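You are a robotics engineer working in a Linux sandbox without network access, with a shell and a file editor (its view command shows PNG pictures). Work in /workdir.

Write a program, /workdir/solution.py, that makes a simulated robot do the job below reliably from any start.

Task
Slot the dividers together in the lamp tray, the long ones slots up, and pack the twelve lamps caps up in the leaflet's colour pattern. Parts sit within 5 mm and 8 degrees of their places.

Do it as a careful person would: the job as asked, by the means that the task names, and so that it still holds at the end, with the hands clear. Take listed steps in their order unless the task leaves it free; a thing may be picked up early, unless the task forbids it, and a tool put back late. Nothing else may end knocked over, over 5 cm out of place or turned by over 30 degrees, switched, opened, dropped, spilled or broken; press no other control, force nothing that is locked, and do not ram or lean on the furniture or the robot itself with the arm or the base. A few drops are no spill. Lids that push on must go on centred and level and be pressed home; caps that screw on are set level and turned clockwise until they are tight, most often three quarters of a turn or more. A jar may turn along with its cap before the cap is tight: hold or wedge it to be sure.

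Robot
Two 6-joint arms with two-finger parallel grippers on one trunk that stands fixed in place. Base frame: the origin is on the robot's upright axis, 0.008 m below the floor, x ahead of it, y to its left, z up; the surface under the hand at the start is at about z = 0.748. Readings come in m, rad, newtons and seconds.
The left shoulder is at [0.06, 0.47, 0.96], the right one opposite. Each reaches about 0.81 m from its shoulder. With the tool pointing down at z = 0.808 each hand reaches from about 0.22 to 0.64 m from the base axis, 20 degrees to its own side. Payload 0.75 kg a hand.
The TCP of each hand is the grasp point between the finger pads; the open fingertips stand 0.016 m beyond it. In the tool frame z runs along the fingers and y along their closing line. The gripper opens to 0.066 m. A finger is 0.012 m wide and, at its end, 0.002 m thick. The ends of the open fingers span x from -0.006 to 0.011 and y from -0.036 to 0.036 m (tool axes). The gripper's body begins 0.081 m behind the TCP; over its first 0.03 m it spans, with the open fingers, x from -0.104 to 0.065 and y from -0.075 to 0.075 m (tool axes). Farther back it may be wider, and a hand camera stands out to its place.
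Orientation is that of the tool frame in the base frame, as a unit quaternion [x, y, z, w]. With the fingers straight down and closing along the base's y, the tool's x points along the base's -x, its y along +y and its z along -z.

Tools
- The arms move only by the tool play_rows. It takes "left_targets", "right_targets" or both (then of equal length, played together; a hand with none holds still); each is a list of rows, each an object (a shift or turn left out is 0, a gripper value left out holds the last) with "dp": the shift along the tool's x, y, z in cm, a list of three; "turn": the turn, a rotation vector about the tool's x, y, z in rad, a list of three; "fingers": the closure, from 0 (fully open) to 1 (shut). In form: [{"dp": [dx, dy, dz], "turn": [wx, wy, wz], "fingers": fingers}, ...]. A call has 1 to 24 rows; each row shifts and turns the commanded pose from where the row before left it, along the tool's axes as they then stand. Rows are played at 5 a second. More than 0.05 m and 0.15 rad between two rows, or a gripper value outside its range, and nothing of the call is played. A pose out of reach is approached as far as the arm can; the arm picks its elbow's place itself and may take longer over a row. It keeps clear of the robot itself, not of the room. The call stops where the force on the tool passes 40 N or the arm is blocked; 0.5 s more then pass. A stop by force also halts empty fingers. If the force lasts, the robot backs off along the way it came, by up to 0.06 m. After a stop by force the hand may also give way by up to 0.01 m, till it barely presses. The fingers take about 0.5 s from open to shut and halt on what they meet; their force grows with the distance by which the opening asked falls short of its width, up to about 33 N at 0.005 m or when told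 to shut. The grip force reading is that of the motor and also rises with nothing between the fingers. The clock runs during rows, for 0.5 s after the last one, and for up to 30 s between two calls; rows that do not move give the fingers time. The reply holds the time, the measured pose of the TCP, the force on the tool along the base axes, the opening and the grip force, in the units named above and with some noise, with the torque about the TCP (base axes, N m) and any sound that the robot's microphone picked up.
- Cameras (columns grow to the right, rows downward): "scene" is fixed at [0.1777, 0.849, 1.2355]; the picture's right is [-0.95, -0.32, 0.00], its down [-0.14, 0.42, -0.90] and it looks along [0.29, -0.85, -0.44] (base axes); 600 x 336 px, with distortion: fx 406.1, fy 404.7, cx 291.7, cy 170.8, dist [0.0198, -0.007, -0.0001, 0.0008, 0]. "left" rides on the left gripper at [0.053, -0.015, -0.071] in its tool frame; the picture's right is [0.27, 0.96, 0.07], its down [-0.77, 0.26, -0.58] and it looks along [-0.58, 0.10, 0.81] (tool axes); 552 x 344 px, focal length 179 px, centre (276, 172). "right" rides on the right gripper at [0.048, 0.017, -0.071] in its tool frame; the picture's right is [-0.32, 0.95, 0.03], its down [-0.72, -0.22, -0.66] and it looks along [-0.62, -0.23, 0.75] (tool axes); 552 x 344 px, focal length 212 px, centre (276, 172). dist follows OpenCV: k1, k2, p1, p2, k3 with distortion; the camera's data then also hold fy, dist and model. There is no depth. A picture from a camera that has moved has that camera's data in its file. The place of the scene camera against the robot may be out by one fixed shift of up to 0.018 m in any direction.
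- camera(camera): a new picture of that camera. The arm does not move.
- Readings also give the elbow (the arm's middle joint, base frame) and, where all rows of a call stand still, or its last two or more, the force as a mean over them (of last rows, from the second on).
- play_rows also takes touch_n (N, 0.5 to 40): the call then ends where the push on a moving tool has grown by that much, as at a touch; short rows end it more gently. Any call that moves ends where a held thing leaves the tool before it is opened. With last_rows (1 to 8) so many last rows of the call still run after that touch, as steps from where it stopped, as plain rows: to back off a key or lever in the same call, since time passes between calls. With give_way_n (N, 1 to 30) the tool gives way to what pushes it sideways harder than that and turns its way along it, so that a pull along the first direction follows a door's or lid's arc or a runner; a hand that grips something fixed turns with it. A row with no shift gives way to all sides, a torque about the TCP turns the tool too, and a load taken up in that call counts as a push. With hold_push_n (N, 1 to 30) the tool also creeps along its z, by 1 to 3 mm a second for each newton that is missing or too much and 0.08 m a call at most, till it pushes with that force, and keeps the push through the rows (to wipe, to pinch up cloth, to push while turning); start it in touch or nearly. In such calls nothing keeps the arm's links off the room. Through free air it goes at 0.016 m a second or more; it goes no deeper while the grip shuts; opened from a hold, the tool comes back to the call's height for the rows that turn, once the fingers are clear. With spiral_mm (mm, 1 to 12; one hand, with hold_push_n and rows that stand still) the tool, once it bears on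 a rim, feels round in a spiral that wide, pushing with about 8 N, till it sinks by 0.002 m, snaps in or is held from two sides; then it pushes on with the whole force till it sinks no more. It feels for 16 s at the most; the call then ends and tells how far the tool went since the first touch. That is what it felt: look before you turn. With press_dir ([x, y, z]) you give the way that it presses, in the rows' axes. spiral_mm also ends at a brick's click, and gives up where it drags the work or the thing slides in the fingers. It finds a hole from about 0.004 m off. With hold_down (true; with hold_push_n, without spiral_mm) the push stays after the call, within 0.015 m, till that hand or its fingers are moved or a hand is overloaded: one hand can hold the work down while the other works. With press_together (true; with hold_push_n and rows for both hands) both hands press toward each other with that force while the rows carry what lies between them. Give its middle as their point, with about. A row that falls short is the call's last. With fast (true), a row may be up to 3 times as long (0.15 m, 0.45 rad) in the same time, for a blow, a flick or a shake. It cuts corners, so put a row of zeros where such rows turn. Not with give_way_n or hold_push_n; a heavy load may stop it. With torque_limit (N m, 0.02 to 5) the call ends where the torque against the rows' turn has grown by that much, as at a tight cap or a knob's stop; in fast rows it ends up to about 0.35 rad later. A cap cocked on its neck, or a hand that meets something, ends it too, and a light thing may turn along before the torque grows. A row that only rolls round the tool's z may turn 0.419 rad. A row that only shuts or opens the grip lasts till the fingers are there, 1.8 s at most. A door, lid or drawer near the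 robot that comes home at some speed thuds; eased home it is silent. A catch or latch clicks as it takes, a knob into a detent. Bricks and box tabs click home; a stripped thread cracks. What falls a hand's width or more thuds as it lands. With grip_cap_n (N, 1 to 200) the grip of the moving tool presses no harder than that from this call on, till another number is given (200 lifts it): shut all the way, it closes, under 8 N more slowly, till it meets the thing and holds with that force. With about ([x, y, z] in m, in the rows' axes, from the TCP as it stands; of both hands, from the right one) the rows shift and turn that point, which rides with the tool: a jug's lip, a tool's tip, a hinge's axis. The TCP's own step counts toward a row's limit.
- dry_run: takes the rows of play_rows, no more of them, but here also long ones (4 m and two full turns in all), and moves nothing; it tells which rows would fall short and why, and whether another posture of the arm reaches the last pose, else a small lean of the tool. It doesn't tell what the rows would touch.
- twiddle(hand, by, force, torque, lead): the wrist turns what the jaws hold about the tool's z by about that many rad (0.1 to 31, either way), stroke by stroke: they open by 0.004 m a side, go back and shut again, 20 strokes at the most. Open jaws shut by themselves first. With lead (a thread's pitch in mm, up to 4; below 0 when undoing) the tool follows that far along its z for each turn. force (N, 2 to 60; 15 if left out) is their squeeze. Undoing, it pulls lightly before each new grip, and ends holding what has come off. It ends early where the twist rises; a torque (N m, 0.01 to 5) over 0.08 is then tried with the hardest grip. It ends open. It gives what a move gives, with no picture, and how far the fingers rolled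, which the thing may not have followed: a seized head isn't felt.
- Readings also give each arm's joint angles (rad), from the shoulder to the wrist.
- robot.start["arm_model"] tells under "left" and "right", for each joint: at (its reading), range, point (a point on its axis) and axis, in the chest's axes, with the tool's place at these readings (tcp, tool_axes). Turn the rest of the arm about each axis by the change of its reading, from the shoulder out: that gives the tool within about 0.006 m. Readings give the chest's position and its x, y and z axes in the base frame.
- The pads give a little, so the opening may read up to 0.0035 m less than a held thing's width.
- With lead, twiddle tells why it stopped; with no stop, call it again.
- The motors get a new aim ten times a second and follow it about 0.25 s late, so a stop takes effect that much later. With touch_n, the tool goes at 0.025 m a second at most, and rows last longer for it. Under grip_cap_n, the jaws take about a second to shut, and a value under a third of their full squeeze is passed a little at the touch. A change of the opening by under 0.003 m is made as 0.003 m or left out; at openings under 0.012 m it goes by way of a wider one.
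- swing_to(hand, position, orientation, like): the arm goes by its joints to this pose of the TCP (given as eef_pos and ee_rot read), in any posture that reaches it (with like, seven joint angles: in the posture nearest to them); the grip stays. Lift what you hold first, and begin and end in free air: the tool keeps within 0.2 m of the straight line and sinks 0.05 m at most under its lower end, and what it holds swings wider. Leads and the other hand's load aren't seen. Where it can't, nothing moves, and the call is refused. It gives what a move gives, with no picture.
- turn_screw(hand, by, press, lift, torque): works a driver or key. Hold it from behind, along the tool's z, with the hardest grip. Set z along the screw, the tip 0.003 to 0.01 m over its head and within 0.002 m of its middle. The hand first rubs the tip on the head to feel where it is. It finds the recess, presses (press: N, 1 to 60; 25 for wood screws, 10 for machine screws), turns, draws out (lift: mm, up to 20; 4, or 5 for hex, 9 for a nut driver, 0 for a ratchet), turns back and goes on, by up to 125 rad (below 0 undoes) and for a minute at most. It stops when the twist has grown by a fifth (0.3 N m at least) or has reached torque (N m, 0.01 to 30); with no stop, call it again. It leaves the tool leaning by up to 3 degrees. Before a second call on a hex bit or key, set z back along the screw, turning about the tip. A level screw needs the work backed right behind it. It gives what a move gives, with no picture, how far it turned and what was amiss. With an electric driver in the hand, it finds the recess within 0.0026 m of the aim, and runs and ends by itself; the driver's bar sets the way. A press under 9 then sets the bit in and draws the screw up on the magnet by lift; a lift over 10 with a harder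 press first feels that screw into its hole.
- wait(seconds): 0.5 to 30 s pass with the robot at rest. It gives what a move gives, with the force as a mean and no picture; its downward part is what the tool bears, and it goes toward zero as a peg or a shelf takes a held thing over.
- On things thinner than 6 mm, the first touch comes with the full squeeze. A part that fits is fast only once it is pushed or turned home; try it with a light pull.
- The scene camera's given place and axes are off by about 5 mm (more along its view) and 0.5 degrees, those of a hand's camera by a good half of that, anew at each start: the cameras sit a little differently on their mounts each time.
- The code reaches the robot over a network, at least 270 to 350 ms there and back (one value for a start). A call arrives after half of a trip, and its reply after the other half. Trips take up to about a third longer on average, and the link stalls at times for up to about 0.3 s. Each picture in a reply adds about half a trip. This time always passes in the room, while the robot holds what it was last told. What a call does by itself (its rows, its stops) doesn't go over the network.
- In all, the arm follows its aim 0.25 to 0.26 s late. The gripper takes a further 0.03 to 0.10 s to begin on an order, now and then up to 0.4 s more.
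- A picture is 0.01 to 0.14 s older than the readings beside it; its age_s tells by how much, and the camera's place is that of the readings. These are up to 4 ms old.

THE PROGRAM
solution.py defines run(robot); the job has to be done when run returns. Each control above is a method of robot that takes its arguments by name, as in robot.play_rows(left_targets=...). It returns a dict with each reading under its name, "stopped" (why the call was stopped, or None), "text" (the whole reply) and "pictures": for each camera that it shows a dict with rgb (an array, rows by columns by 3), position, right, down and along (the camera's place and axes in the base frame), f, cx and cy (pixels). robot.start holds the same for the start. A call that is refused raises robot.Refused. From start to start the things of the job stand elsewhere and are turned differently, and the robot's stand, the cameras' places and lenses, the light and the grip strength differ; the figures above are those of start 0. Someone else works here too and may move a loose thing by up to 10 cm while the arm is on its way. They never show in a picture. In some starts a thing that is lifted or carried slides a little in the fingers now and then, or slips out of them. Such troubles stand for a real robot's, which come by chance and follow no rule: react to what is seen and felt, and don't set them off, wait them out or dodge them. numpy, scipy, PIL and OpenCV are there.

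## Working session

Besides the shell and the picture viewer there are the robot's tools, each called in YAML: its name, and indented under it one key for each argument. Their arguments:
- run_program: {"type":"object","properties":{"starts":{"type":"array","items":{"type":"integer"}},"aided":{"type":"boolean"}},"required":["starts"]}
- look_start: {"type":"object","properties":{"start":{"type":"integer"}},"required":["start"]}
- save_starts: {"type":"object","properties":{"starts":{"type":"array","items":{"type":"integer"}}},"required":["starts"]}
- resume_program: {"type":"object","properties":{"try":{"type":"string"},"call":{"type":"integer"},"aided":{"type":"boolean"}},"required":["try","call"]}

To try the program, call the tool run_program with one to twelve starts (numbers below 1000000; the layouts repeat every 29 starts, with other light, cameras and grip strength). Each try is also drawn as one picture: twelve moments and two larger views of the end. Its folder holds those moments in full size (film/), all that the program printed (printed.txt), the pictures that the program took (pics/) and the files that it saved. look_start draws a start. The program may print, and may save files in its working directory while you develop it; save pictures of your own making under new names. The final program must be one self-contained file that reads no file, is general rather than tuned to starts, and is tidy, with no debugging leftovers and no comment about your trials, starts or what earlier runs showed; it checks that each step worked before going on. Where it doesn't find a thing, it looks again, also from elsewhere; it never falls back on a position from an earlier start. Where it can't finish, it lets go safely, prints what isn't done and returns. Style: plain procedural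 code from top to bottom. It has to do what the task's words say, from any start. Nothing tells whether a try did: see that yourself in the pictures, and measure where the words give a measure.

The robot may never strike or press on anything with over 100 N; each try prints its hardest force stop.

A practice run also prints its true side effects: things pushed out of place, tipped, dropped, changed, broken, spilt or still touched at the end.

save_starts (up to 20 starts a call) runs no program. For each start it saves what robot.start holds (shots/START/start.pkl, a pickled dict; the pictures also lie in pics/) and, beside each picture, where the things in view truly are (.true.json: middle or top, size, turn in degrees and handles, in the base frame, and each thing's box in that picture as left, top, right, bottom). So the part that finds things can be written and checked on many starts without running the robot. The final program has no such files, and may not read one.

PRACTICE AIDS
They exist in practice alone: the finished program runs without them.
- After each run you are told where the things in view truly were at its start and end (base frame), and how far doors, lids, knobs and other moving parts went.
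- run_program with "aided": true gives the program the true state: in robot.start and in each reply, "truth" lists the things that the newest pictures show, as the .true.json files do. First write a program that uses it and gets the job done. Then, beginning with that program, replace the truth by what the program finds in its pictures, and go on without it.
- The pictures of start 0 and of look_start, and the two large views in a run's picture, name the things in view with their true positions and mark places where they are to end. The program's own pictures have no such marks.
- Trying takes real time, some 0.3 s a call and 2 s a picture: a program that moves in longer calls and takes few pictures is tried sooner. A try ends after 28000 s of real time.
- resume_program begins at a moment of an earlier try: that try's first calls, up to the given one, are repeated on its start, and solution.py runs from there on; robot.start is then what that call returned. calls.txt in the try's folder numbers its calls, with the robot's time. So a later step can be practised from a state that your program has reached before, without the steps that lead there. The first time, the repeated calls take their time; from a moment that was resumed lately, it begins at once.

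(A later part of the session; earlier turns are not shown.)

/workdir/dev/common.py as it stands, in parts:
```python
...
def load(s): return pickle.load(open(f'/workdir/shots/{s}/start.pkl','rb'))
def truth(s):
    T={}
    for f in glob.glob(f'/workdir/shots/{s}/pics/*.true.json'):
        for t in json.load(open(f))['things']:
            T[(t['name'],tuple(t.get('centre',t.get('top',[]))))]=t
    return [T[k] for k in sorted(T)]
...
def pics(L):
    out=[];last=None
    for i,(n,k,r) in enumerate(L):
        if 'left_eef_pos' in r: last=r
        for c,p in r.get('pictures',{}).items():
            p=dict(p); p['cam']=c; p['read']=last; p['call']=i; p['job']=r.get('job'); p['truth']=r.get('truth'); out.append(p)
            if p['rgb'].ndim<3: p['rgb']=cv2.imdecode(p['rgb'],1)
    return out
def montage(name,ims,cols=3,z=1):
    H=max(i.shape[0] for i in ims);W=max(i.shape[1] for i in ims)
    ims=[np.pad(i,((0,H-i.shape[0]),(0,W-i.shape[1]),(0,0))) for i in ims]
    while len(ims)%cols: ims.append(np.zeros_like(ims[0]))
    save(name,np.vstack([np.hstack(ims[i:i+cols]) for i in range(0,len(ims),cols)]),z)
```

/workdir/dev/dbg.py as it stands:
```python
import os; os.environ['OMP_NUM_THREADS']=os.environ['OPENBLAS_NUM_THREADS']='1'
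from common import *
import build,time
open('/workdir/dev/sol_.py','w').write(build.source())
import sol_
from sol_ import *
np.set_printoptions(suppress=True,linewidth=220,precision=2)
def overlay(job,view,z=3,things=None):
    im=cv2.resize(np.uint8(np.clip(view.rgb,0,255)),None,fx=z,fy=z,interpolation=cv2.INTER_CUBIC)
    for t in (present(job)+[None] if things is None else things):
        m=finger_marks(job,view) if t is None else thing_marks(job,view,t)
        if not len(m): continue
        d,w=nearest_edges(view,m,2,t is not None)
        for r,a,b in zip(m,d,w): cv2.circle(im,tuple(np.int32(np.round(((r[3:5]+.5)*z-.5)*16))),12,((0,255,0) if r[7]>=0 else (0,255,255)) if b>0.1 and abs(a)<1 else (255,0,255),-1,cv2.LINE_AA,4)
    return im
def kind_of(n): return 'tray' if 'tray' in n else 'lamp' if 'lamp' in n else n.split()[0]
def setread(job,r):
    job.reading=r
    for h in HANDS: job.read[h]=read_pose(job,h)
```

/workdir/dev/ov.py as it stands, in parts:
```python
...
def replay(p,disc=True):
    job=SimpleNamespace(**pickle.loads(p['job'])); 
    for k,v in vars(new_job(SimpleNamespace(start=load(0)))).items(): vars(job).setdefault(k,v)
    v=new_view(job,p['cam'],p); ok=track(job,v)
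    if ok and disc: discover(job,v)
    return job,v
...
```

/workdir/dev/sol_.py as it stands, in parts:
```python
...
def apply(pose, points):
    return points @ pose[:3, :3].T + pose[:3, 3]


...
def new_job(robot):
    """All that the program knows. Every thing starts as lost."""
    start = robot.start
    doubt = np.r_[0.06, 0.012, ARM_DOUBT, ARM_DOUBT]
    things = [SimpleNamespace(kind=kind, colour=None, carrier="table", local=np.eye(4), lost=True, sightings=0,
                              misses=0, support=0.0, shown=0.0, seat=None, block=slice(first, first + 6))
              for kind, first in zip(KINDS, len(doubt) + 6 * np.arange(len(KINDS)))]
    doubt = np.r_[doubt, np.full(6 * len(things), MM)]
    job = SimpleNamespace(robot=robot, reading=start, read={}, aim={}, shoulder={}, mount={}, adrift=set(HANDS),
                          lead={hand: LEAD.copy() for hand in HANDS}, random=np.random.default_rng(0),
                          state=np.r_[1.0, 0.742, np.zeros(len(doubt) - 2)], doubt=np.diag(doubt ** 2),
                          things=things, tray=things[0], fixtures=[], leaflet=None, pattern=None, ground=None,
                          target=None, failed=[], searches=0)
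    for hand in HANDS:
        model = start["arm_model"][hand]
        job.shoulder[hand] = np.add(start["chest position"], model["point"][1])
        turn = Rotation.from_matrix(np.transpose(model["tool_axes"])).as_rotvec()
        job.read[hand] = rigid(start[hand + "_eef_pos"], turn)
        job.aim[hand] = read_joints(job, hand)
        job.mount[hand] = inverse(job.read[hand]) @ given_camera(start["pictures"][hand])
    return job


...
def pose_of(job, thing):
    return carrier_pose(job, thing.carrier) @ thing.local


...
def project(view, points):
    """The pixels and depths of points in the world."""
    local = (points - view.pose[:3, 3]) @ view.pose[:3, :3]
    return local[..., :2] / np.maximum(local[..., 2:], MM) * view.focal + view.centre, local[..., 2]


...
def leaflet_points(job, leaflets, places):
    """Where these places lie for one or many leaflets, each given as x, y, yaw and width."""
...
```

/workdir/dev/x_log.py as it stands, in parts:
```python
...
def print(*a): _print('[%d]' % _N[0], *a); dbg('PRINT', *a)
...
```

View /workdir/runs/020_start79/film.png

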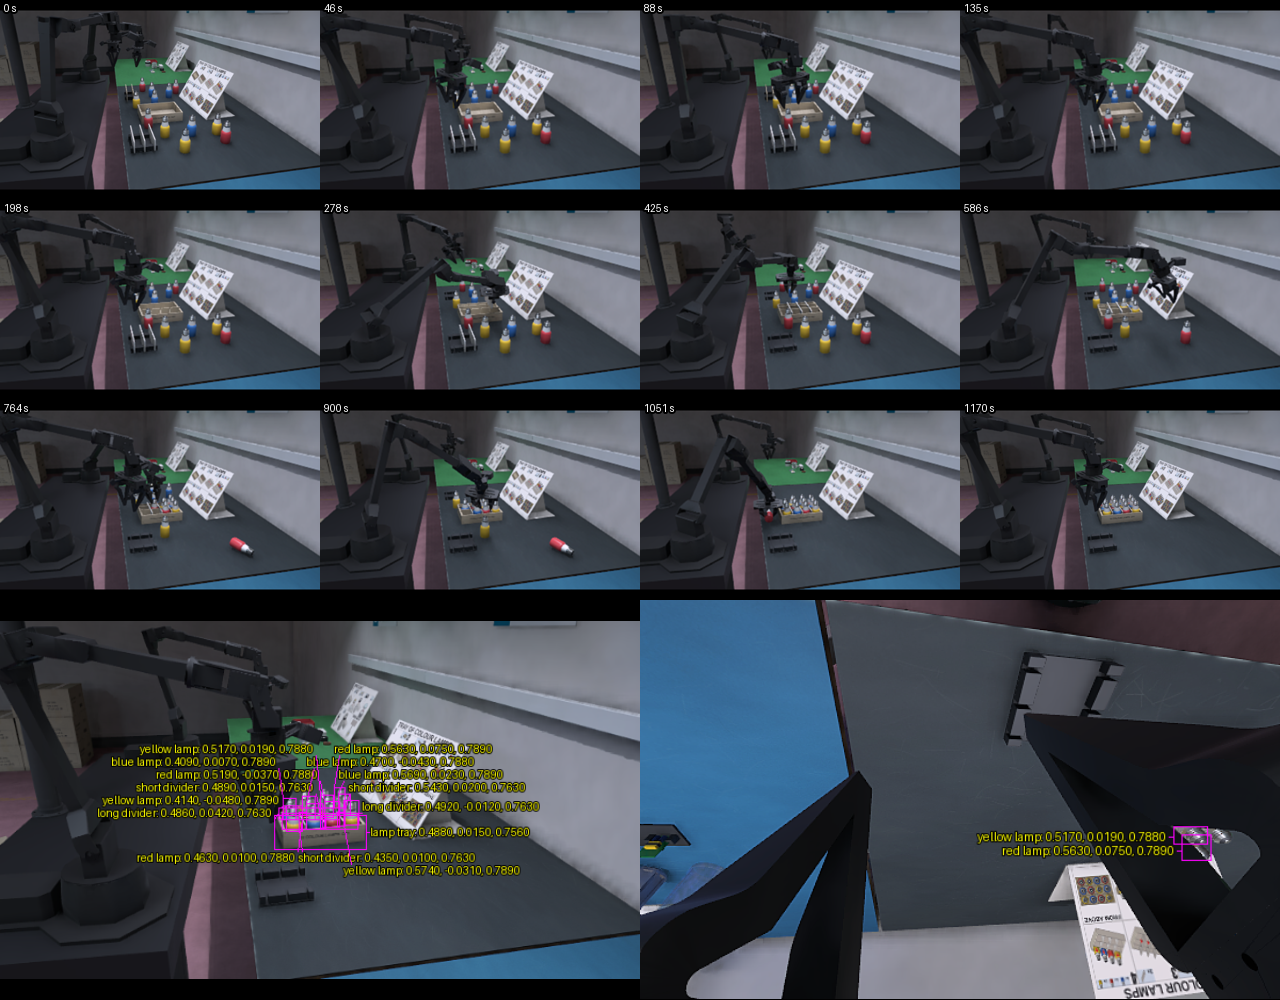

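```bash
cd /workdir/dev; python3 build.py x_log.py; cat src/65_leaflet.py; cat ov.py; sed -n 1,60p src/40_track.py
```

```text
# ---------------------------------------------------------------- the leaflet

SLANT = np.radians(60)
# Places on the leaflet: to the right of its middle and up from its foot, in widths.
LEAFLET_GRID = np.array(list(product(np.linspace(-0.5, 0.5, 9), np.linspace(0, 0.707, 7))))
LEAFLET_RIM = np.array([[side / 2, up, side, 0] for side in (-1, 1) for up in np.linspace(0.02, 0.45, 16)]
                       + [[right, 0, 0, -1] for right in np.linspace(-0.48, 0.48, 32)])  # place, outward
DRAWN_LAMPS = np.vstack([[0.354, 0.155] + 0.0515 * cell + rings([[0.018, 0]], 16)[:, :2] for cell in CELLS])


def leaflet_points(job, leaflets, places):
    """Where these places lie for one or many leaflets, each given as x, y, yaw and width."""
    x, y, yaw, width = np.moveaxis(leaflets[..., None], -2, 0)
    right, up = width * places[:, 0], width * places[:, 1]
    back = up * np.cos(SLANT)
    return np.stack([x + back * np.cos(yaw) + right * np.sin(yaw), y + back * np.sin(yaw) - right * np.cos(yaw),
                     job.state[TABLE] + up * np.sin(SLANT)], axis=-1)


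def rim_contrast(job, views, leaflets, gap):
    """For each leaflet and place on its rim, how much brighter the views are inside than outside."""
    places = np.vstack([LEAFLET_RIM[:, :2] + side * gap * LEAFLET_RIM[:, 2:] for side in (-1, 1)])
    points = leaflet_points(job, leaflets, places)
    total, count = 0, 0
    for view in views:
        pixels, depths = project(view, points)
        shown = np.logical_and(*np.hsplit(in_picture(view, pixels, depths) & (values_at(view.fingers, pixels) == 0), 2))
        total, count = total + shown * np.subtract(*np.hsplit(values_at(view.grey, pixels), 2)), count + shown
    return total / np.maximum(count, 1)


def fit_leaflet(job, views):
    """The slanting white board that best explains the views, or None unless its foot and both sides show."""
    leaflets = job.random.uniform([0.55, -0.45, -0.6, 0.36], [0.85, 0.45, 0.6, 0.5], (8000, 4))
    for gap in 0.05 * 0.85 ** np.arange(14):
        contrast = rim_contrast(job, views, leaflets, gap)
        order = np.argsort(-contrast.sum(1))[:30]
        best, contrast = leaflets[order[0]], contrast[order[0]]
        leaflets = np.repeat(leaflets[order], 40, axis=0)
        leaflets[1:] += job.random.standard_t(2, leaflets[1:].shape) * gap * [0.15, 0.3, 0.8, 0.4]
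    return best if contrast.reshape(4, -1).mean(1).min() > 15 and 0.3 < best[3] < 0.56 else None


def read_pattern(job, view):
    """The colours in the leaflet's drawing of the tray from above, cell by cell, or None where they aren't plain."""
    if not unhidden(job, view, leaflet_points(job, job.leaflet, DRAWN_LAMPS) + 10 * MM * Z).all():
        return None
    readings = []
    for shift in product(np.linspace(-0.018, 0.018, 13), repeat=2):
        pixels = project(view, leaflet_points(job, job.leaflet, DRAWN_LAMPS + shift))[0]
        red, green, blue = np.log(values_at(view.rgb, pixels).reshape(len(CELLS), -1, 3).mean(1).clip(5)).T
        readings.append(np.array([red - green, blue - (red + green) / 2]))
    pattern = np.full(len(CELLS), "yellow")
    for colour, tints in zip(("red", "blue"), max(readings, key=lambda reading: reading.var(1).sum())):
        ranked = np.sort(tints)
        count = sum(lamp.colour == colour for lamp in present(job, "lamp"))
        if not 0 < count < len(CELLS) or ranked[-count] - ranked[-count - 1] < 0.2 * np.ptp(ranked):
            return None
        pattern[tints >= ranked[-count]] = colour
    return pattern.tolist() if sorted(pattern) == sorted(lamp.colour for lamp in present(job, "lamp")) else None
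# ov.py RUN call... : replay the looks at these calls, draw overlays
from dbg import *
import sys
def replay(p,disc=True):
    job=SimpleNamespace(**pickle.loads(p['job'])); 
    for k,v in vars(new_job(SimpleNamespace(start=load(0)))).items(): vars(job).setdefault(k,v)
    v=new_view(job,p['cam'],p); ok=track(job,v)
    if ok and disc: discover(job,v)
    return job,v
if __name__=='__main__':
    P={p['call']:p for p in pics(log(sys.argv[1]))}; ims=[]; z=float(os.environ.get('Z',1.5))
    for c in map(int,sys.argv[2:]):
        job,v=replay(P[c]); print(c,' '.join('#%d %.2f/%d%s'%(i,t.support,t.shown,'L'*t.lost) for i,t in enumerate(job.things) if t.shown>3))
        ims.append(overlay(job,v,z,job.things+[None])[:int(float(os.environ.get('H',240))*z)])
    montage('a.png',ims,2 if z>1.1 else 3,1)
# ---------------------------------------------------------------- fitting the shapes to a picture

PLAIN = 12  # so many marks of a thing have to show for a verdict on it
SUPPORTED = 0.6  # and this share of them has to lie on edges
TABLE_GRID = np.array(list(product(np.arange(0.24, 0.66, 0.015), np.arange(-0.51, 0.52, 0.015))))


def new_view(job, hand, picture):
    """A hand camera's picture with the channels in which edges are sought."""
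    job.read[hand] = given_camera(picture) @ inverse(job.mount[hand])
    rgb = np.float32(picture["rgb"])
    smooth = cv2.GaussianBlur(rgb, (0, 0), 0.6)
    red, green, blue = smooth.transpose(2, 0, 1)
    weights = np.float32([0.35, 0.5, 0.15])
    light = cv2.GaussianBlur(255 * (rgb / 255) ** 2.2 @ weights, (0, 0), 0.6)
    view = SimpleNamespace(
        hand=hand, rgb=smooth, grey=smooth @ weights, focal=picture["f"], size=np.array(rgb.shape[1::-1]),
        centre=np.array([picture["cx"], picture["cy"]]) - 0.5, opening=job.reading[hand + "_opening"],
        squeezing=job.reading[hand + "_finger_force"] > 1, screens=arm_solids(job, OTHER[hand]) + job.fixtures[:1],
        channels=np.dstack([light, red - np.maximum(green, blue), np.minimum(red, green) - blue,
                            blue - (red + green) / 2]))
    view.colours = np.clip(view.channels[..., 1:] / (view.grey[..., None] + 8) * 5 - 1.7, 0, 1)
    place_view(job, view)
    pixels, depths = project(view, np.insert(TABLE_GRID, 2, job.state[TABLE], axis=1))
    greys = values_at(view.grey, pixels)[in_picture(view, pixels, depths) & (values_at(view.fingers, pixels) == 0)]
    view.card = 1.75 * np.percentile(np.r_[greys, [80] * 10], 40)  # Cardboard that faces up is brighter than this.
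    return view


def place_view(job, view):
    """Brings the view's pose and its mask of the fingers up to date with the state."""
    tool = tool_pose(job, view.hand)
    view.pose = tool @ mount_pose(job, view.hand)
    mask = np.zeros(view.grey.shape, np.uint8)
    for side in (-1, 1):
        corners = np.array([[[x, side * (view.opening / 2 + y), z] for x in (low, high) for y in (0, thickness)]
                            for z, low, high, thickness in FINGER_SECTIONS])
        pixels = np.int32(np.round(project(view, apply(tool, corners))[0]))
        for near, far in zip(pixels, pixels[1:]):
            cv2.fillConvexPoly(mask, cv2.convexHull(np.vstack([near, far])), 1)
    view.fingers = cv2.dilate(mask, np.ones((7, 7)))


def project(view, points):
    """The pixels and depths of points in the world."""
    local = (points - view.pose[:3, 3]) @ view.pose[:3, :3]
    return local[..., :2] / np.maximum(local[..., 2:], MM) * view.focal + view.centre, local[..., 2]


def rays_of(view, pixels):
    flat = (np.asarray(pixels, float) - view.centre) / view.focal
    return unit(np.insert(flat, 2, 1, axis=-1) @ view.pose[:3, :3].T)


def on_level(view, pixels, height):
    """Where the rays of these pixels come down to a height."""
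    rays = rays_of(view, pixels)
    return view.pose[:3, 3] + rays * (height - view.pose[2, 3]) / np.minimum(rays[..., 2:], -0.01)
```

```bash
cd /workdir/dev; cat > pat.py <<'E'
from ov import *
import sys
ims=[]
for d in sorted(glob.glob('/workdir/runs/'+sys.argv[1])):
    run=d.split('/')[-1]
    P=[p for p in pics(log(run)) if p['job']]
    k=next(i for i,p in enumerate(P) if pickle.loads(p['job'])['pattern'])
    job,v=replay(P[k-1],False)
    g=np.array([[0.354+a,0.155+b] for b in np.linspace(.11,-.1,126) for a in np.linspace(-.13,.13,156)])
    px=project(v,leaflet_points(job,job.leaflet,g))[0].reshape(126,156,2).astype(np.float32)
    a=cv2.remap(P[k-1]['rgb'],px[...,0],px[...,1],cv2.INTER_CUBIC)
    job,v=replay(P[-2],False)
    g=np.array([[a,b,.058] for b in np.linspace(.105,-.105,126) for a in np.linspace(-.13,.13,156)])
    px=project(v,apply(pose_of(job,job.tray),g))[0].reshape(126,156,2).astype(np.float32)
    b=cv2.remap(P[-2]['rgb'],px[...,0],px[...,1],cv2.INTER_CUBIC)
    im=np.pad(np.hstack([a,b]),((3,3),(6,6),(0,0))); ims.append(im)
    print(run,''.join(c[0] for c in job.pattern), round(np.degrees(np.arctan2(job.tray.local[1,0],job.tray.local[0,0]))))
montage('a.png',ims,4,1)
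E
python3 pat.py '019*'
```

```text
019_start76 yrbybyrbrbyr 0
019_start77 ybryrybrbryb -93
019_start78 yrbybyrbrbyr -110
019_start79 yrbybyrbrbyr -174
019_start80 brybybryrybr -26
019_start81 brybybryrybr -29
019_start82 rybrbrybybry -86
019_start83 brybybryrybr -14
019_start84 brybybryrybr -134
019_start85 brybybryrybr -23
019_start86 yrbybyrbrbyr -63
019_start87 brybybryrybr -92
```

View /workdir/view/a.png

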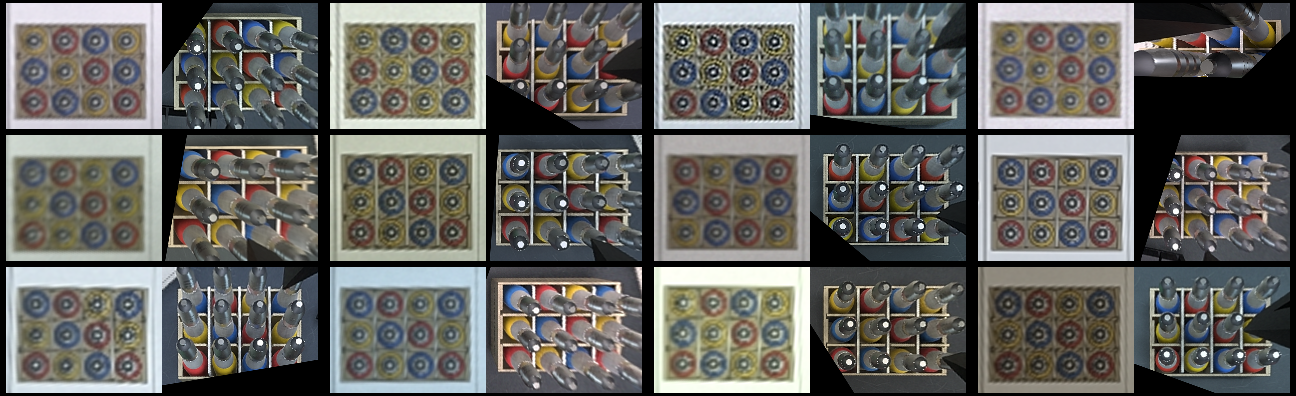

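```bash
cd /workdir/dev; python3 - <<'E'
from ov import *
a=cv2.imread('/workdir/view/a.png'); cv2.imwrite('/workdir/view/b.png',cv2.resize(a[:,648:],None,fx=2,fy=2,interpolation=cv2.INTER_CUBIC))
ims=[]
for s in range(29):
    st=load(s); p=st['pictures']['scene']; T=[t for t in truth(s) if 'tray' in t['name']][0]
    c=np.array(T['centre']); yaw=np.radians(T['turn'] if 'turn' in T else T['yaw'])
    d=c-p['position']; z=d@p['along']; u=int(p['cx']+p['f']*(d@p['right'])/z); v=int(p['cy']+p['f']*(d@p['down'])/z)
    im=cv2.resize(np.ascontiguousarray(p['rgb'][v-35:v+35,u-60:u+60]),None,fx=1.8,fy=1.8,interpolation=cv2.INTER_CUBIC)
    cv2.putText(im,'%d: %d'%(s,np.degrees(yaw)),(2,14),0,.5,(0,255,0),1); ims.append(im)
montage('c.png',ims,6,1)
print(T)
E
```

```text
{'name': 'lamp tray', 'centre': [0.454, 0.046, 0.766], 'size': [0.214, 0.156, 0.049], 'yaw': -63.0, 'tilt': 0, 'foot_top_z': [0.741, 0.79], 'box': [17, 0, 248, 156]}
```

View /workdir/view/b.png

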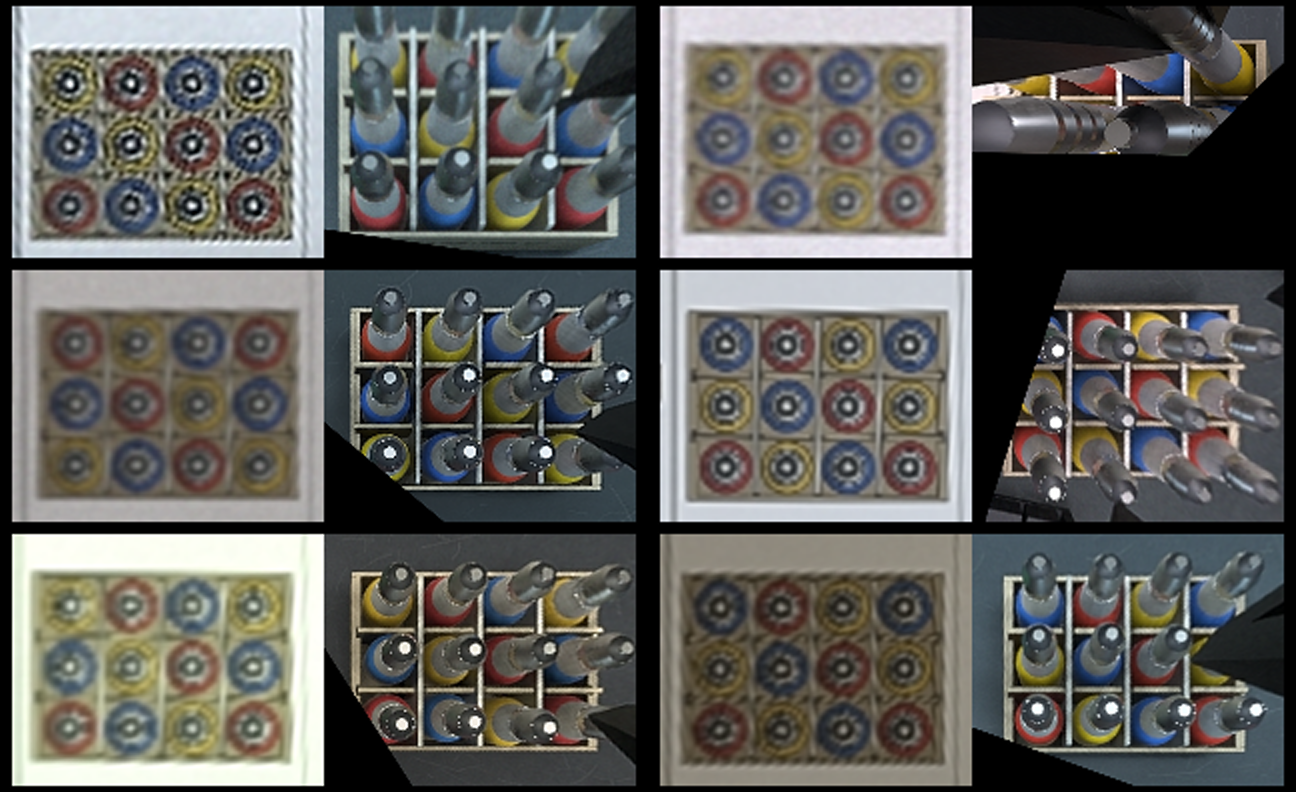

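View /workdir/view/c.png

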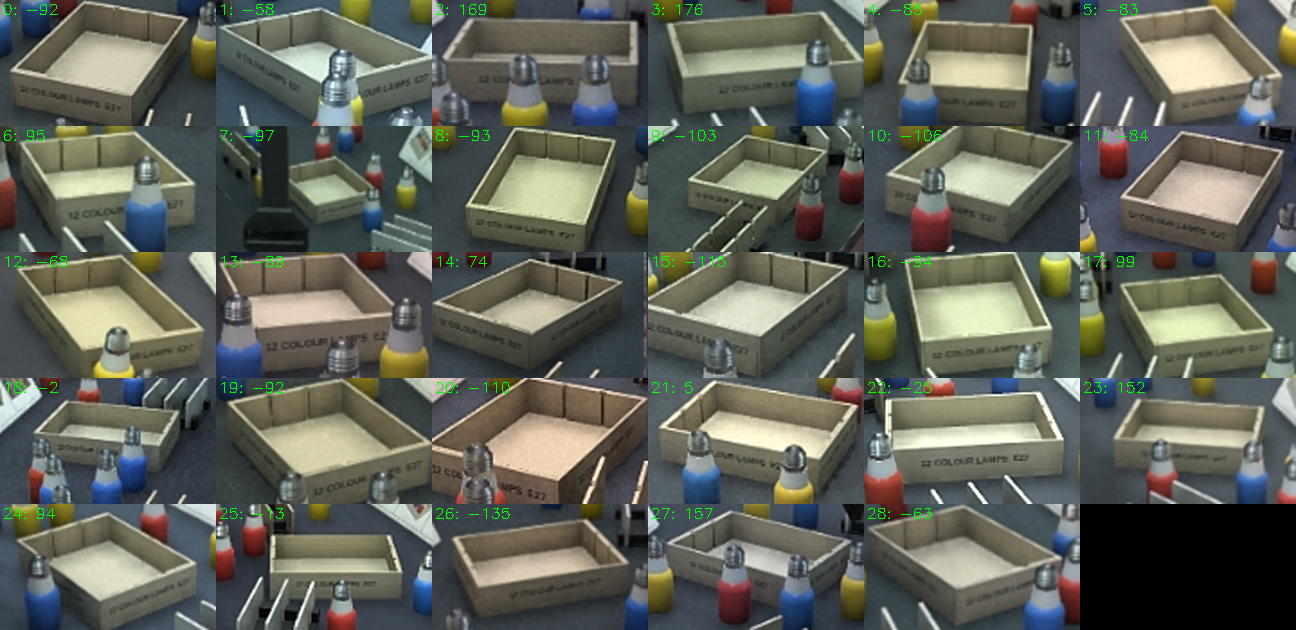

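```bash
cd /workdir/dev; cat src/20_models.py src/30_filter.py src/60_find.py
```

```text
# ---------------------------------------------------------------- shapes of the things

BRIGHT, EITHER = 0, -1  # Kinds of edge. Kinds 1 to 3 are the rims of the three colours.


def crease(start, end, first, second, hollow=False, lit=False):
    """Points along a straight edge between two faces with these normals. Lit: the first is the brighter one."""
    start, end = np.array(start, float), np.array(end, float)
    count = max(2, int(norm(end - start) / (1.5 * MM)))
    points = start + np.arange(1, count)[:, None] / count * (end - start)
    return np.c_[points, np.tile(np.r_[(end - start) / count, first, second, hollow, lit], (count - 1, 1))]


def tray_creases():
    length, width, height = TRAY
    inner_x, inner_y, floor = TRAY_INSIDE
    mouths = [-inner_y] + [side * PITCH / 2 + rim * 5.5 * MM for side in (-1, 1) for rim in (-1, 1)] + [inner_y]
    edges = []
    for a in (-1, 1):
        edges += [crease([-length, a * width, height], [length, a * width, height], Z, a * Y),
                  crease([a * length, -width, height], [a * length, width, height], Z, a * X)]
        for level, hollow in ((height, False), (floor, True)):
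            edges.append(crease([-inner_x, a * inner_y, level], [inner_x, a * inner_y, level], Z, -a * Y, hollow))
            edges += [crease([a * inner_x, low, level], [a * inner_x, high, level], Z, -a * X, hollow)
                      for low, high in zip(mouths[::2], mouths[1::2])]
        for side, rim in product((-1, 1), (-1, 1)):
            y = side * PITCH / 2 + rim * HALF_SLOT
            edges.append(crease([a * inner_x, y, 8 * MM], [a * inner_x, y, 42 * MM], -a * X, -rim * Y, lit=True))
    return np.vstack(edges)


def divider_outline(kind):
    """The divider's outline as (x, z) corners, anticlockwise."""
    half, height = HALF_LENGTH[kind], DIVIDER_HEIGHT
    notch = np.array([[-6 * MM, 0], [-HALF_SLOT, 5 * MM], [-HALF_SLOT, height / 2]])
    notch = np.vstack([notch, notch[::-1] * [-1, 1]])
    below = [notch + [x * PITCH, 0] for x in (-0.5, 0.5)] if kind == "short" else []
    above = [[x * PITCH, height] - notch for x in (1, 0, -1)] if kind == "long" else []
    end = np.array([[half - 3 * MM, 0], [half, 6 * MM], [half, height]])
    return np.vstack(below + [end] + above + [end[::-1] * [-1, 1]])


def divider_creases(kind):
    """The outline on both faces, and the ends of the top edges. These fix the length, so they count severalfold."""
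    corners = np.insert(divider_outline(kind), 1, 0, axis=1)
    sides = list(zip(corners, np.roll(corners, -1, axis=0)))
    edges = [crease(start + a * HALF_CARD * Y, end + a * HALF_CARD * Y, unit(np.cross(Y, end - start)), a * Y)
             for a in (-1, 1) for start, end in sides]
    edges += [crease(tip - HALF_CARD * Y, tip + HALF_CARD * Y, Z, outward).repeat(4, axis=0)
              for start, end in sides if start[2] == end[2] == DIVIDER_HEIGHT
              for tip, outward in ((start, X), (end, -X))]
    return np.vstack(edges)


def rings(profile, count=60):
    """The points of a body of revolution, ring by ring."""
    angles = np.arange(count) * 2 * np.pi / count
    return np.vstack([np.c_[r * np.cos(angles), r * np.sin(angles), np.full(count, z)] for r, z in profile])


def solid_boxes(kind):
    """The tray's walls or a divider as boxes: least and greatest corner."""
    if kind != "tray":
        return np.array([[[-HALF_LENGTH[kind], -HALF_CARD, 0], [HALF_LENGTH[kind], HALF_CARD, DIVIDER_HEIGHT]]])
    (x, y, z), (inner_x, inner_y, _) = TRAY, TRAY_INSIDE
    return np.array([[[-x, inner_y, 0], [x, y, z]], [[-x, -y, 0], [x, -inner_y, z]],
                     [[inner_x, -y, 0], [x, y, z]], [[-x, -y, 0], [-inner_x, y, z]]])


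CREASES = {"tray": tray_creases(), "long": divider_creases("long"), "short": divider_creases("short")}
BOXES = {kind: solid_boxes(kind) for kind in CREASES}
LAMP_RINGS = [rings(profile) for profile in (LAMP_BODY, LAMP_NECK, LAMP_CAP)]


def card_edges(kind, eye, up):
    """The edges of a cardboard part that show from this eye: point, tangent, bright side, kind.

    The light comes from above, so of two faces the one that looks more upward is the brighter.
    """
    table = CREASES[kind]
    points, first, second = table[:, :3], table[:, 6:9], table[:, 9:12]
    hollow, lit = table[:, 12] > 0, table[:, 13] > 0
    view = unit(eye - points)
    facing = np.c_[(first * view).sum(1), (second * view).sum(1)]
    light = np.where(facing > 0.05, np.c_[first @ up + lit, second @ up], -9.0)
    both = facing.min(1) > 0.05
    clear = light.max(1) - np.where(both, light.min(1), 0) > 0.6
    toward = np.where((light.argmax(1) == 0)[:, None], second, first) * np.where(hollow, 1, -1)[:, None]
    shown = np.where(hollow, both, np.where(lit, facing[:, 0], facing.max(1)) > 0.1) & (clear | ~both)
    return np.c_[table[:, :6], toward, np.where(clear, BRIGHT, EITHER)][shown]


def lamp_edges(colour, eye):
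    """The outlines of a lamp's body, neck and cap and the rings between them, as seen from this eye."""
    ahead = unit(LAMP_HEIGHT / 2 * Z - eye)
    across = np.linalg.svd(ahead[None])[2][1:]
    kind = 1 + COLOURS.index(colour)
    edges = []
    for points, part_kind in zip(LAMP_RINGS, (kind, EITHER, EITHER)):
        rays = points - eye
        flat = rays @ across.T / np.maximum(rays @ ahead, MM)[:, None]
        hull = points[cv2.convexHull(np.float32(flat * 1000), returnPoints=False)[:, 0]]
        hull = np.vstack([hull, hull[:1]])
        walked = np.r_[0, np.cumsum(norm(np.diff(hull, axis=0)))]
        line = np.column_stack([np.interp(np.linspace(0, walked[-1], 141), walked, column) for column in hull.T])
        middle = (line[1:] + line[:-1]) / 2
        outline = np.c_[middle, np.diff(line, axis=0), points.mean(0) - middle, np.full(140, part_kind)]
        joined = np.abs(middle[:, 2:] - LAMP_NECK[:, 1]).min(1) < 0.5 * MM
        edges.append(outline[~joined])
    for ring, ring_kind in zip(np.split(LAMP_RINGS[1], 2), (kind, EITHER)):
        outward = unit(ring * [1, 1, 0])
        rim = np.c_[ring, np.roll(ring, -1, axis=0) - ring, 0.15 * outward - Z, np.full(len(ring), ring_kind)]
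        edges.append(rim[(unit(eye - ring) * (outward + 0.1 * Z)).sum(1) > 0.1])
    return np.vstack(edges)


def finger_edges(opening, eye):
    """The straight stretches of the fingers' outline, in the tool frame."""
    edges = []
    for side in (-1, 1):
        stretches = [([8.3, 2.3, 15], [15.75, 18.6, -22], [0.3, 1, 0.5])]
        if opening > 0.02 and eye[1] * side < opening / 2 - 0.008:
            stretches += [([-2.6, 0.4, 15], [-22.2, 5.75, -40], [-0.3, -1, 0]),
                          ([-0.5, 0.2, 16.8], [7.5, 0.5, 17.5], [0, 0, 1])]
        for start, end, outward in stretches:
            start, end = (MM * np.array([start, end]) + opening / 2 * Y) * [1, side, 1]
            edges.append(crease(start, end, np.multiply(outward, [1, side, 1]), 0 * Z)[:, :10])
    return np.vstack(edges)


def behind_boxes(boxes, eye, points, margin):
    """Which points these boxes, grown by a margin, hide from the eye."""
    rays = points - eye + 1e-9
    a, b = (boxes[:, :1] - margin - eye) / rays, (boxes[:, 1:] + margin - eye) / rays
    enter, leave = np.minimum(a, b).max(2), np.maximum(a, b).min(2)
    return ((enter < leave) & (enter < 1) & (leave > 0)).any(0)


def hidden_by(kind, eye, points, own):
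    """Which points a thing hides from the eye, all in the thing's frame at scale 1. Own: they lie on it."""
    if kind in BOXES:
        return behind_boxes(BOXES[kind], eye, points, -0.3 * MM if own else 1.2 * MM)
    rays = points - eye + 1e-9
    hidden = np.zeros(len(points), bool)
    for radius, low, high in MM * np.array([[23, 0, 56], [16, 58.5, 77], [14.2, 78.5, 102]]):
        a, b = (low - eye[2]) / rays[:, 2], (high - eye[2]) / rays[:, 2]
        enter, leave = np.clip(np.minimum(a, b), 0, 1), np.clip(np.maximum(a, b), 0, 1)
        closest = np.clip(-(rays[:, :2] @ eye[:2]) / np.square(rays[:, :2]).sum(1), enter, leave)
        itself = own & (points[:, 2] > low - 0.6 * MM) & (points[:, 2] < high + 3.1 * MM)
        hidden |= (enter < leave) & (norm(eye[:2] + closest[:, None] * rays[:, :2]) < radius) & ~itself
    return hidden
# ---------------------------------------------------------------- what is known of the scene

def new_job(robot):
    """All that the program knows. Every thing starts as lost."""
    start = robot.start
    doubt = np.r_[0.06, 0.012, ARM_DOUBT, ARM_DOUBT]
    things = [SimpleNamespace(kind=kind, colour=None, carrier="table", local=np.eye(4), lost=True, sightings=0,
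                              misses=0, support=0.0, shown=0.0, seat=None, block=slice(first, first + 6))
              for kind, first in zip(KINDS, len(doubt) + 6 * np.arange(len(KINDS)))]
    doubt = np.r_[doubt, np.full(6 * len(things), MM)]
    job = SimpleNamespace(robot=robot, reading=start, read={}, aim={}, shoulder={}, mount={}, adrift=set(HANDS),
                          lead={hand: LEAD.copy() for hand in HANDS}, random=np.random.default_rng(0),
                          state=np.r_[1.0, 0.742, np.zeros(len(doubt) - 2)], doubt=np.diag(doubt ** 2),
                          things=things, tray=things[0], fixtures=[], leaflet=None, pattern=None, ground=None,
                          target=None, failed=[], searches=0)
    for hand in HANDS:
        model = start["arm_model"][hand]
        job.shoulder[hand] = np.add(start["chest position"], model["point"][1])
        turn = Rotation.from_matrix(np.transpose(model["tool_axes"])).as_rotvec()
        job.read[hand] = rigid(start[hand + "_eef_pos"], turn)
        job.aim[hand] = read_joints(job, hand)
        job.mount[hand] = inverse(job.read[hand]) @ given_camera(start["pictures"][hand])
    return job


def given_camera(picture):
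    axes = np.column_stack([picture["right"], picture["down"], picture["along"]])
    return rigid(picture["position"], Rotation.from_matrix(axes).as_rotvec())


def mount_pose(job, hand):
    return nudged(np.eye(4), job.state[BLOCKS[hand]["mount"]]) @ job.mount[hand]


def carrier_pose(job, carrier):
    """The pose of what a thing rests on or is held by: the table, the tray or a hand."""
    if carrier == "table":
        return rigid(job.state[TABLE] * Z)
    return pose_of(job, job.tray) if carrier == "tray" else tool_pose(job, carrier)


def pose_of(job, thing):
    return carrier_pose(job, thing.carrier) @ thing.local


def carrier_motion(job, carrier):
    """How a carrier moves with each value of the state."""
    if carrier == "tray":
        return thing_motion(job, job.tray)
    motion = np.zeros((6, len(job.state)))
    if carrier == "table":
        motion[2, TABLE] = 1
        return motion
    frames = true_frames(job, carrier, read_joints(job, carrier))
    motion[:, BLOCKS[carrier]["base"]] = adjoint(shoulder_pose(job, carrier))
    motion[:, BLOCKS[carrier]["joints"]] = np.column_stack(
        [adjoint(frame)[:, axis] for frame, axis in zip(frames, (5, 4, 4, 5, 4, 5))])
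    motion[:, BLOCKS[carrier]["shake"]] = adjoint(frames[-1])
    return motion


def thing_motion(job, thing):
    motion = carrier_motion(job, thing.carrier)
    motion[:, thing.block] = adjoint(pose_of(job, thing))
    return motion


def forget(job, block, spread):
    """Starts a block of the state afresh. The columns of spread are its independent likely errors."""
    job.state[block] = job.doubt[block, :] = job.doubt[:, block] = 0
    loosen(job, block, spread)


def loosen(job, block, spread):
    job.doubt[block, block] += spread @ spread.T + 1e-10 * np.eye(len(spread))


def sliding(shift, turn, lift=0.0, tip=0.0):
    """The spread of a pose that is free to slide and turn on its underside."""
    return np.diag([shift, shift, lift, tip, tip, turn])


def slipping(thing, shift, turn):
    """The spread of a held thing that is free to slide and turn between the pads."""
    across = 0.4 if thing.kind == "lamp" else 0.1
    spread = np.diag([shift, 0.1 * shift, shift, across * turn, turn, across * turn])
    return adjoint(inverse(thing.local) @ rigid(PAD)) @ spread


def rest_on(job, thing, carrier, spread, pose=None):
    """Notes that a thing now goes with this carrier."""
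    pose = pose_of(job, thing) if pose is None else pose
    thing.local = inverse(carrier_pose(job, carrier)) @ pose
    thing.carrier, thing.lost, thing.misses = carrier, False, 0
    forget(job, thing.block, spread)


def correct(job, change):
    job.state += change
    for thing in job.things:
        thing.local = nudged(thing.local, job.state[thing.block])
        job.state[thing.block] = 0


def snapshot(job):
    return job.state.copy(), job.doubt.copy(), [dict(vars(thing)) for thing in job.things]


def restore(job, saved):
    job.state, job.doubt = saved[0].copy(), saved[1].copy()
    for thing, values in zip(job.things, saved[2]):
        vars(thing).update(values)


def middle_of(job, thing):
    height = {"lamp": LAMP_HEIGHT, "tray": TRAY[2]}.get(thing.kind, DIVIDER_HEIGHT)
    return apply(pose_of(job, thing), height / 2 * job.state[SCALE] * Z)


def present(job, *kinds):
    return [thing for thing in job.things if not thing.lost and (not kinds or thing.kind in kinds)]


def held_by(job, hand):
    return next((thing for thing in present(job) if thing.carrier == hand), None)
# ---------------------------------------------------------------- finding things in a picture

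AREA = np.array([[0.1, -0.78], [0.88, 0.78]])  # the part of the table that is searched


def from_above(view, image, height, cell):
    """An image of the view laid onto a level, rows along x and columns along y, and where it is valid."""
    xs, ys = (np.arange(low, high, cell) for low, high in AREA.T)
    points = np.stack(np.broadcast_arrays(xs[:, None], ys, height), axis=-1)
    pixels, depths = project(view, points)
    steep = norm(points - view.pose[:3, 3]) < 2.2 * (view.pose[2, 3] - height)
    valid = in_picture(view, pixels, depths) & (values_at(view.fingers, pixels, 1) == 0) & steep
    return values_at(image, pixels), np.float32(valid)


def peaks(scores, size, least, most):
    """The indices of the highest local maxima."""
    found = np.argwhere((scores == ndimage.maximum_filter(scores, size, mode="wrap")) & (scores > least))
    return found[np.argsort(-scores[tuple(found.T)])][:most]


def unexplained(job, view, kinds, part=slice(None)):
    """A mask that leaves out the known things of these kinds and the leaflet."""
    mask = np.ones(view.grey.shape, np.uint8)
    shapes = [surface_points(job, thing.kind, pose_of(job, thing))[part] for thing in present(job, *kinds)]
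    for points in shapes + ([leaflet_points(job, job.leaflet, LEAFLET_GRID)] if job.leaflet is not None else []):
        pixels, depths = project(view, points)
        if (depths > 0.03).sum() > 2:
            cv2.fillConvexPoly(mask, cv2.convexHull(np.int32(pixels[depths > 0.03])), 0)
    return np.float32(cv2.erode(mask, np.ones((5, 5))))


def colour_spots(job, view):
    """Lamp-sized patches of colour that no known lamp accounts for: colour and pixel."""
    height, cell = job.state[TABLE] + 30 * MM, 4 * MM
    tints, valid = from_above(view, view.colours * unexplained(job, view, ["lamp"])[..., None], height, cell)
    spots = []
    for colour, tint in zip(COLOURS, tints.transpose(2, 0, 1) * valid):
        scores = cv2.GaussianBlur(tint, (0, 0), 3.5) - cv2.GaussianBlur(tint, (0, 0), 14)
        spots += [(scores[tuple(index)], colour, project(view, np.r_[AREA[0] + cell * index, height])[0])
                  for index in peaks(scores, 7, 0.15, 8)]
    return [spot[1:] for spot in sorted(spots, key=lambda spot: -spot[0])]


def lamp_likeness(job, view, colour, middles, axes):
    """A quick score for lamps with their bodies at these points: coloured there, not around it, and a pale neck."""
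    across = unit(np.cross(axes, middles - view.pose[:3, 3]))
    along = unit(np.cross(middles - view.pose[:3, 3], across))
    slope = np.abs((axes * unit(middles - view.pose[:3, 3])).sum(1))[:, None]

    def pixels(*places):
        offsets = [up * axes + side * across + end * slope * along for up, side, end in places]
        return project(view, middles[:, None] + MM * job.state[SCALE] * np.stack(offsets, axis=1))[0]

    tint = np.ascontiguousarray(view.colours[..., COLOURS.index(colour)])
    pale = np.clip(view.grey / 90 - 0.5, 0, 1) * (1 - view.colours.max(2))
    body = pixels(*product((-20, 0, 20), (-18, 18), (0,)), (-24, 0, -17))
    around = pixels(*product((-20, 0, 20), (-28, 28), (0,)), (-34, 0, -24), (50, 0, 0), (65, 0, 0))
    neck = pixels((34, -14, 0), (34, 14, 0), (40, -11, -6), (40, 11, -6), (40, 0, -12))
    return values_at(tint, body).mean(1) - 0.7 * values_at(tint, around).mean(1) + 0.4 * values_at(pale, neck).mean(1)


def lamp_trials(job, view, lamp, pixel):
    """Trials of a lamp at a spot of colour: standing, and then lying or leaning."""
    scale, table, number = job.state[SCALE], job.state[TABLE], 1500
    in_tray = not job.tray.lost and over_tray(job, on_level(view, pixel, table + 55 * MM))
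    for standing in (True, False) if job.pattern else (True,):
        axes = np.tile(Z, (number, 1))
        heights = np.full((number, 1), (29 * MM + in_tray * TRAY_INSIDE[2]) * scale)
        if not standing:
            raised = job.random.random((number, 1)) < (0.9 if in_tray else 0.25)
            axes = unit(job.random.normal(size=(number, 3)) * np.where(raised, 1, [1, 1, 0]))
            heights = (LAMP_RADIUS + raised * job.random.uniform(0, 0.075, (number, 1))) * scale
        middles = on_level(view, pixel, table + heights) + job.random.normal(size=(number, 3)) * [0.012, 0.012, 0]
        scores = lamp_likeness(job, view, lamp.colour, middles, axes)
        for best in np.argsort(-scores)[:1 if standing else 4]:
            if scores[best] > (0.3 if in_tray else 0.55):
                pose = rigid(middles[best] - 29 * MM * scale * axes[best],
                             unit(np.cross(Z, axes[best])) * np.arccos(axes[best, 2]))
                spread = sliding(0, 0) if standing else adjoint(rigid(29 * MM * Z)) @ sliding(0.01, 0, 0.01, 0.25)
                yield trial(job, view, lamp, pose, "tray" if in_tray else "table", spread, sighted=True)


def rim_guesses(job, view, kind, mask):
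    """Poses of the tray or of a standing divider whose top edges lie on thin bright lines."""
    scale, cell, angles = job.state[SCALE], 2.5 * MM, np.arange(0, 180, 3)
    foot = job.state[TABLE] + (0 if kind == "tray" else 4 * MM)
    height = foot + scale * (TRAY[2] if kind == "tray" else DIVIDER_HEIGHT)
    image, valid = from_above(view, np.dstack([np.log(view.grey + 10), mask]), height, cell)
    image[..., 1] = cv2.erode(valid, np.ones((5, 5))) * (image[..., 1] > 0.5)
    rows, columns = valid.shape
    side = int(np.hypot(rows, columns))
    scores = []
    for angle in angles:
        turn = cv2.getRotationMatrix2D((columns / 2, rows / 2), 90 - int(angle), 1)
        turn[:, 2] += (side - columns) / 2, (side - rows) / 2
        light, usable = cv2.split(cv2.blur(cv2.warpAffine(image, turn, (side, side)), (5, 1)))
        steps = [np.clip((light - np.roll(light, shift, 0)) / 0.25, -1, 1) for shift in (-2, 2)]
        ridge = np.maximum(np.minimum(*steps), 0) * usable
        if kind == "tray":
            half, width = np.int32(np.round((TRAY[:2] - 3 * MM) * scale / cell))
            ends = [np.clip((light - np.roll(light, shift, 1)) / 0.25, -1, 1) for shift in (-4, 4)]
            sides = cv2.dilate(cv2.blur(sum(steps) * usable, (2 * half - 9, 1)), np.ones((7, 1)))
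            ends = cv2.dilate(cv2.blur(sum(ends) * usable, (1, 2 * width - 9)), np.ones((1, 9)))
            score = sum(np.roll(sides, a * width, 0) + np.roll(ends, a * half, 1) for a in (-1, 1)) / 8
            score = cv2.blur(score, (5, 5))
        else:
            half = round(HALF_LENGTH[kind] * scale / cell)
            ridge = cv2.GaussianBlur(cv2.dilate(ridge, np.ones((3, 1))), (1, 3), 0)
            beyond = cv2.blur(ridge, (9, 1))
            score = cv2.blur(ridge, (2 * half + 1, 1)) - 0.3 * sum(np.roll(beyond, a * (half + 7), 1) for a in (-1, 1))
        scores.append(cv2.warpAffine(score, turn, (columns, rows), flags=cv2.WARP_INVERSE_MAP | cv2.INTER_LINEAR))
    return [rigid(np.r_[AREA[0] + cell * index[1:], foot], np.radians(angles[index[0]]) * Z)
            for index in peaks(np.array(scores), (7, 13, 13), 0.4 if kind == "tray" else 0.5, 8)]


def shows_whole(job, view, kind, pose):
    """Whether enough of a cardboard part's top shows to tell its length."""
    top = SURFACES[kind][SURFACES[kind][:, 2] == SURFACES[kind][:, 2].max()] * [1.25 if kind == "short" else 1, 1, 1.05]
    shown = unhidden(job, view, apply(pose, top * job.state[SCALE]))
    return shown.mean() > 0.45 and (kind == "tray" or shown[[0, -1]].all())


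def missing(job, *kinds):
    return [thing for thing in job.things if thing.lost and (not kinds or thing.kind in kinds)]


def discover(job, view):
    """Seeks the lost things in a view: where they last were, and then anywhere."""
    for thing in missing(job):
        if thing.sightings > 2:
            rate(job, view, thing)
            taken = any(norm(middle_of(job, other) - middle_of(job, thing)) < 0.02 for other in present(job, thing.kind))
            if thing.shown >= PLAIN and thing.support >= 0.7 and not taken:
                thing.lost, thing.misses = False, 0
    for colour, pixel in colour_spots(job, view) if missing(job, "lamp") else ():
        lamps = [lamp for lamp in missing(job, "lamp") if lamp.colour == colour or not job.pattern]
        if lamps and values_at(unexplained(job, view, ["lamp"], slice(96)), pixel[None])[0] > 0.5:
            lamp = max(lamps, key=lambda lamp: (lamp.colour == colour, -lamp.sightings))
            lamp.colour = colour
            adopt(job, view, lamp_trials(job, view, lamp, pixel), 0.75)
    for kind in BOXES:
        if missing(job, kind) and (kind == "tray" or not job.tray.lost):
            spread = sliding(0, 0.05) if kind == "tray" else sliding(0, 0.03, 3 * MM, 0.02)
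            for pose in rim_guesses(job, view, kind, unexplained(job, view, ["tray"])):
                clear = all(np.abs(apply(inverse(pose), pose_of(job, other)[:3, 3])[:2] / [0.1, 0.02]).max() > 1
                            for other in present(job, "long", "short") if other.carrier == "table")
                if missing(job, kind) and clear and shows_whole(job, view, kind, pose):
                    adopt(job, view, [trial(job, view, missing(job, kind)[0], pose, "table", spread, True)], 0.72)
```

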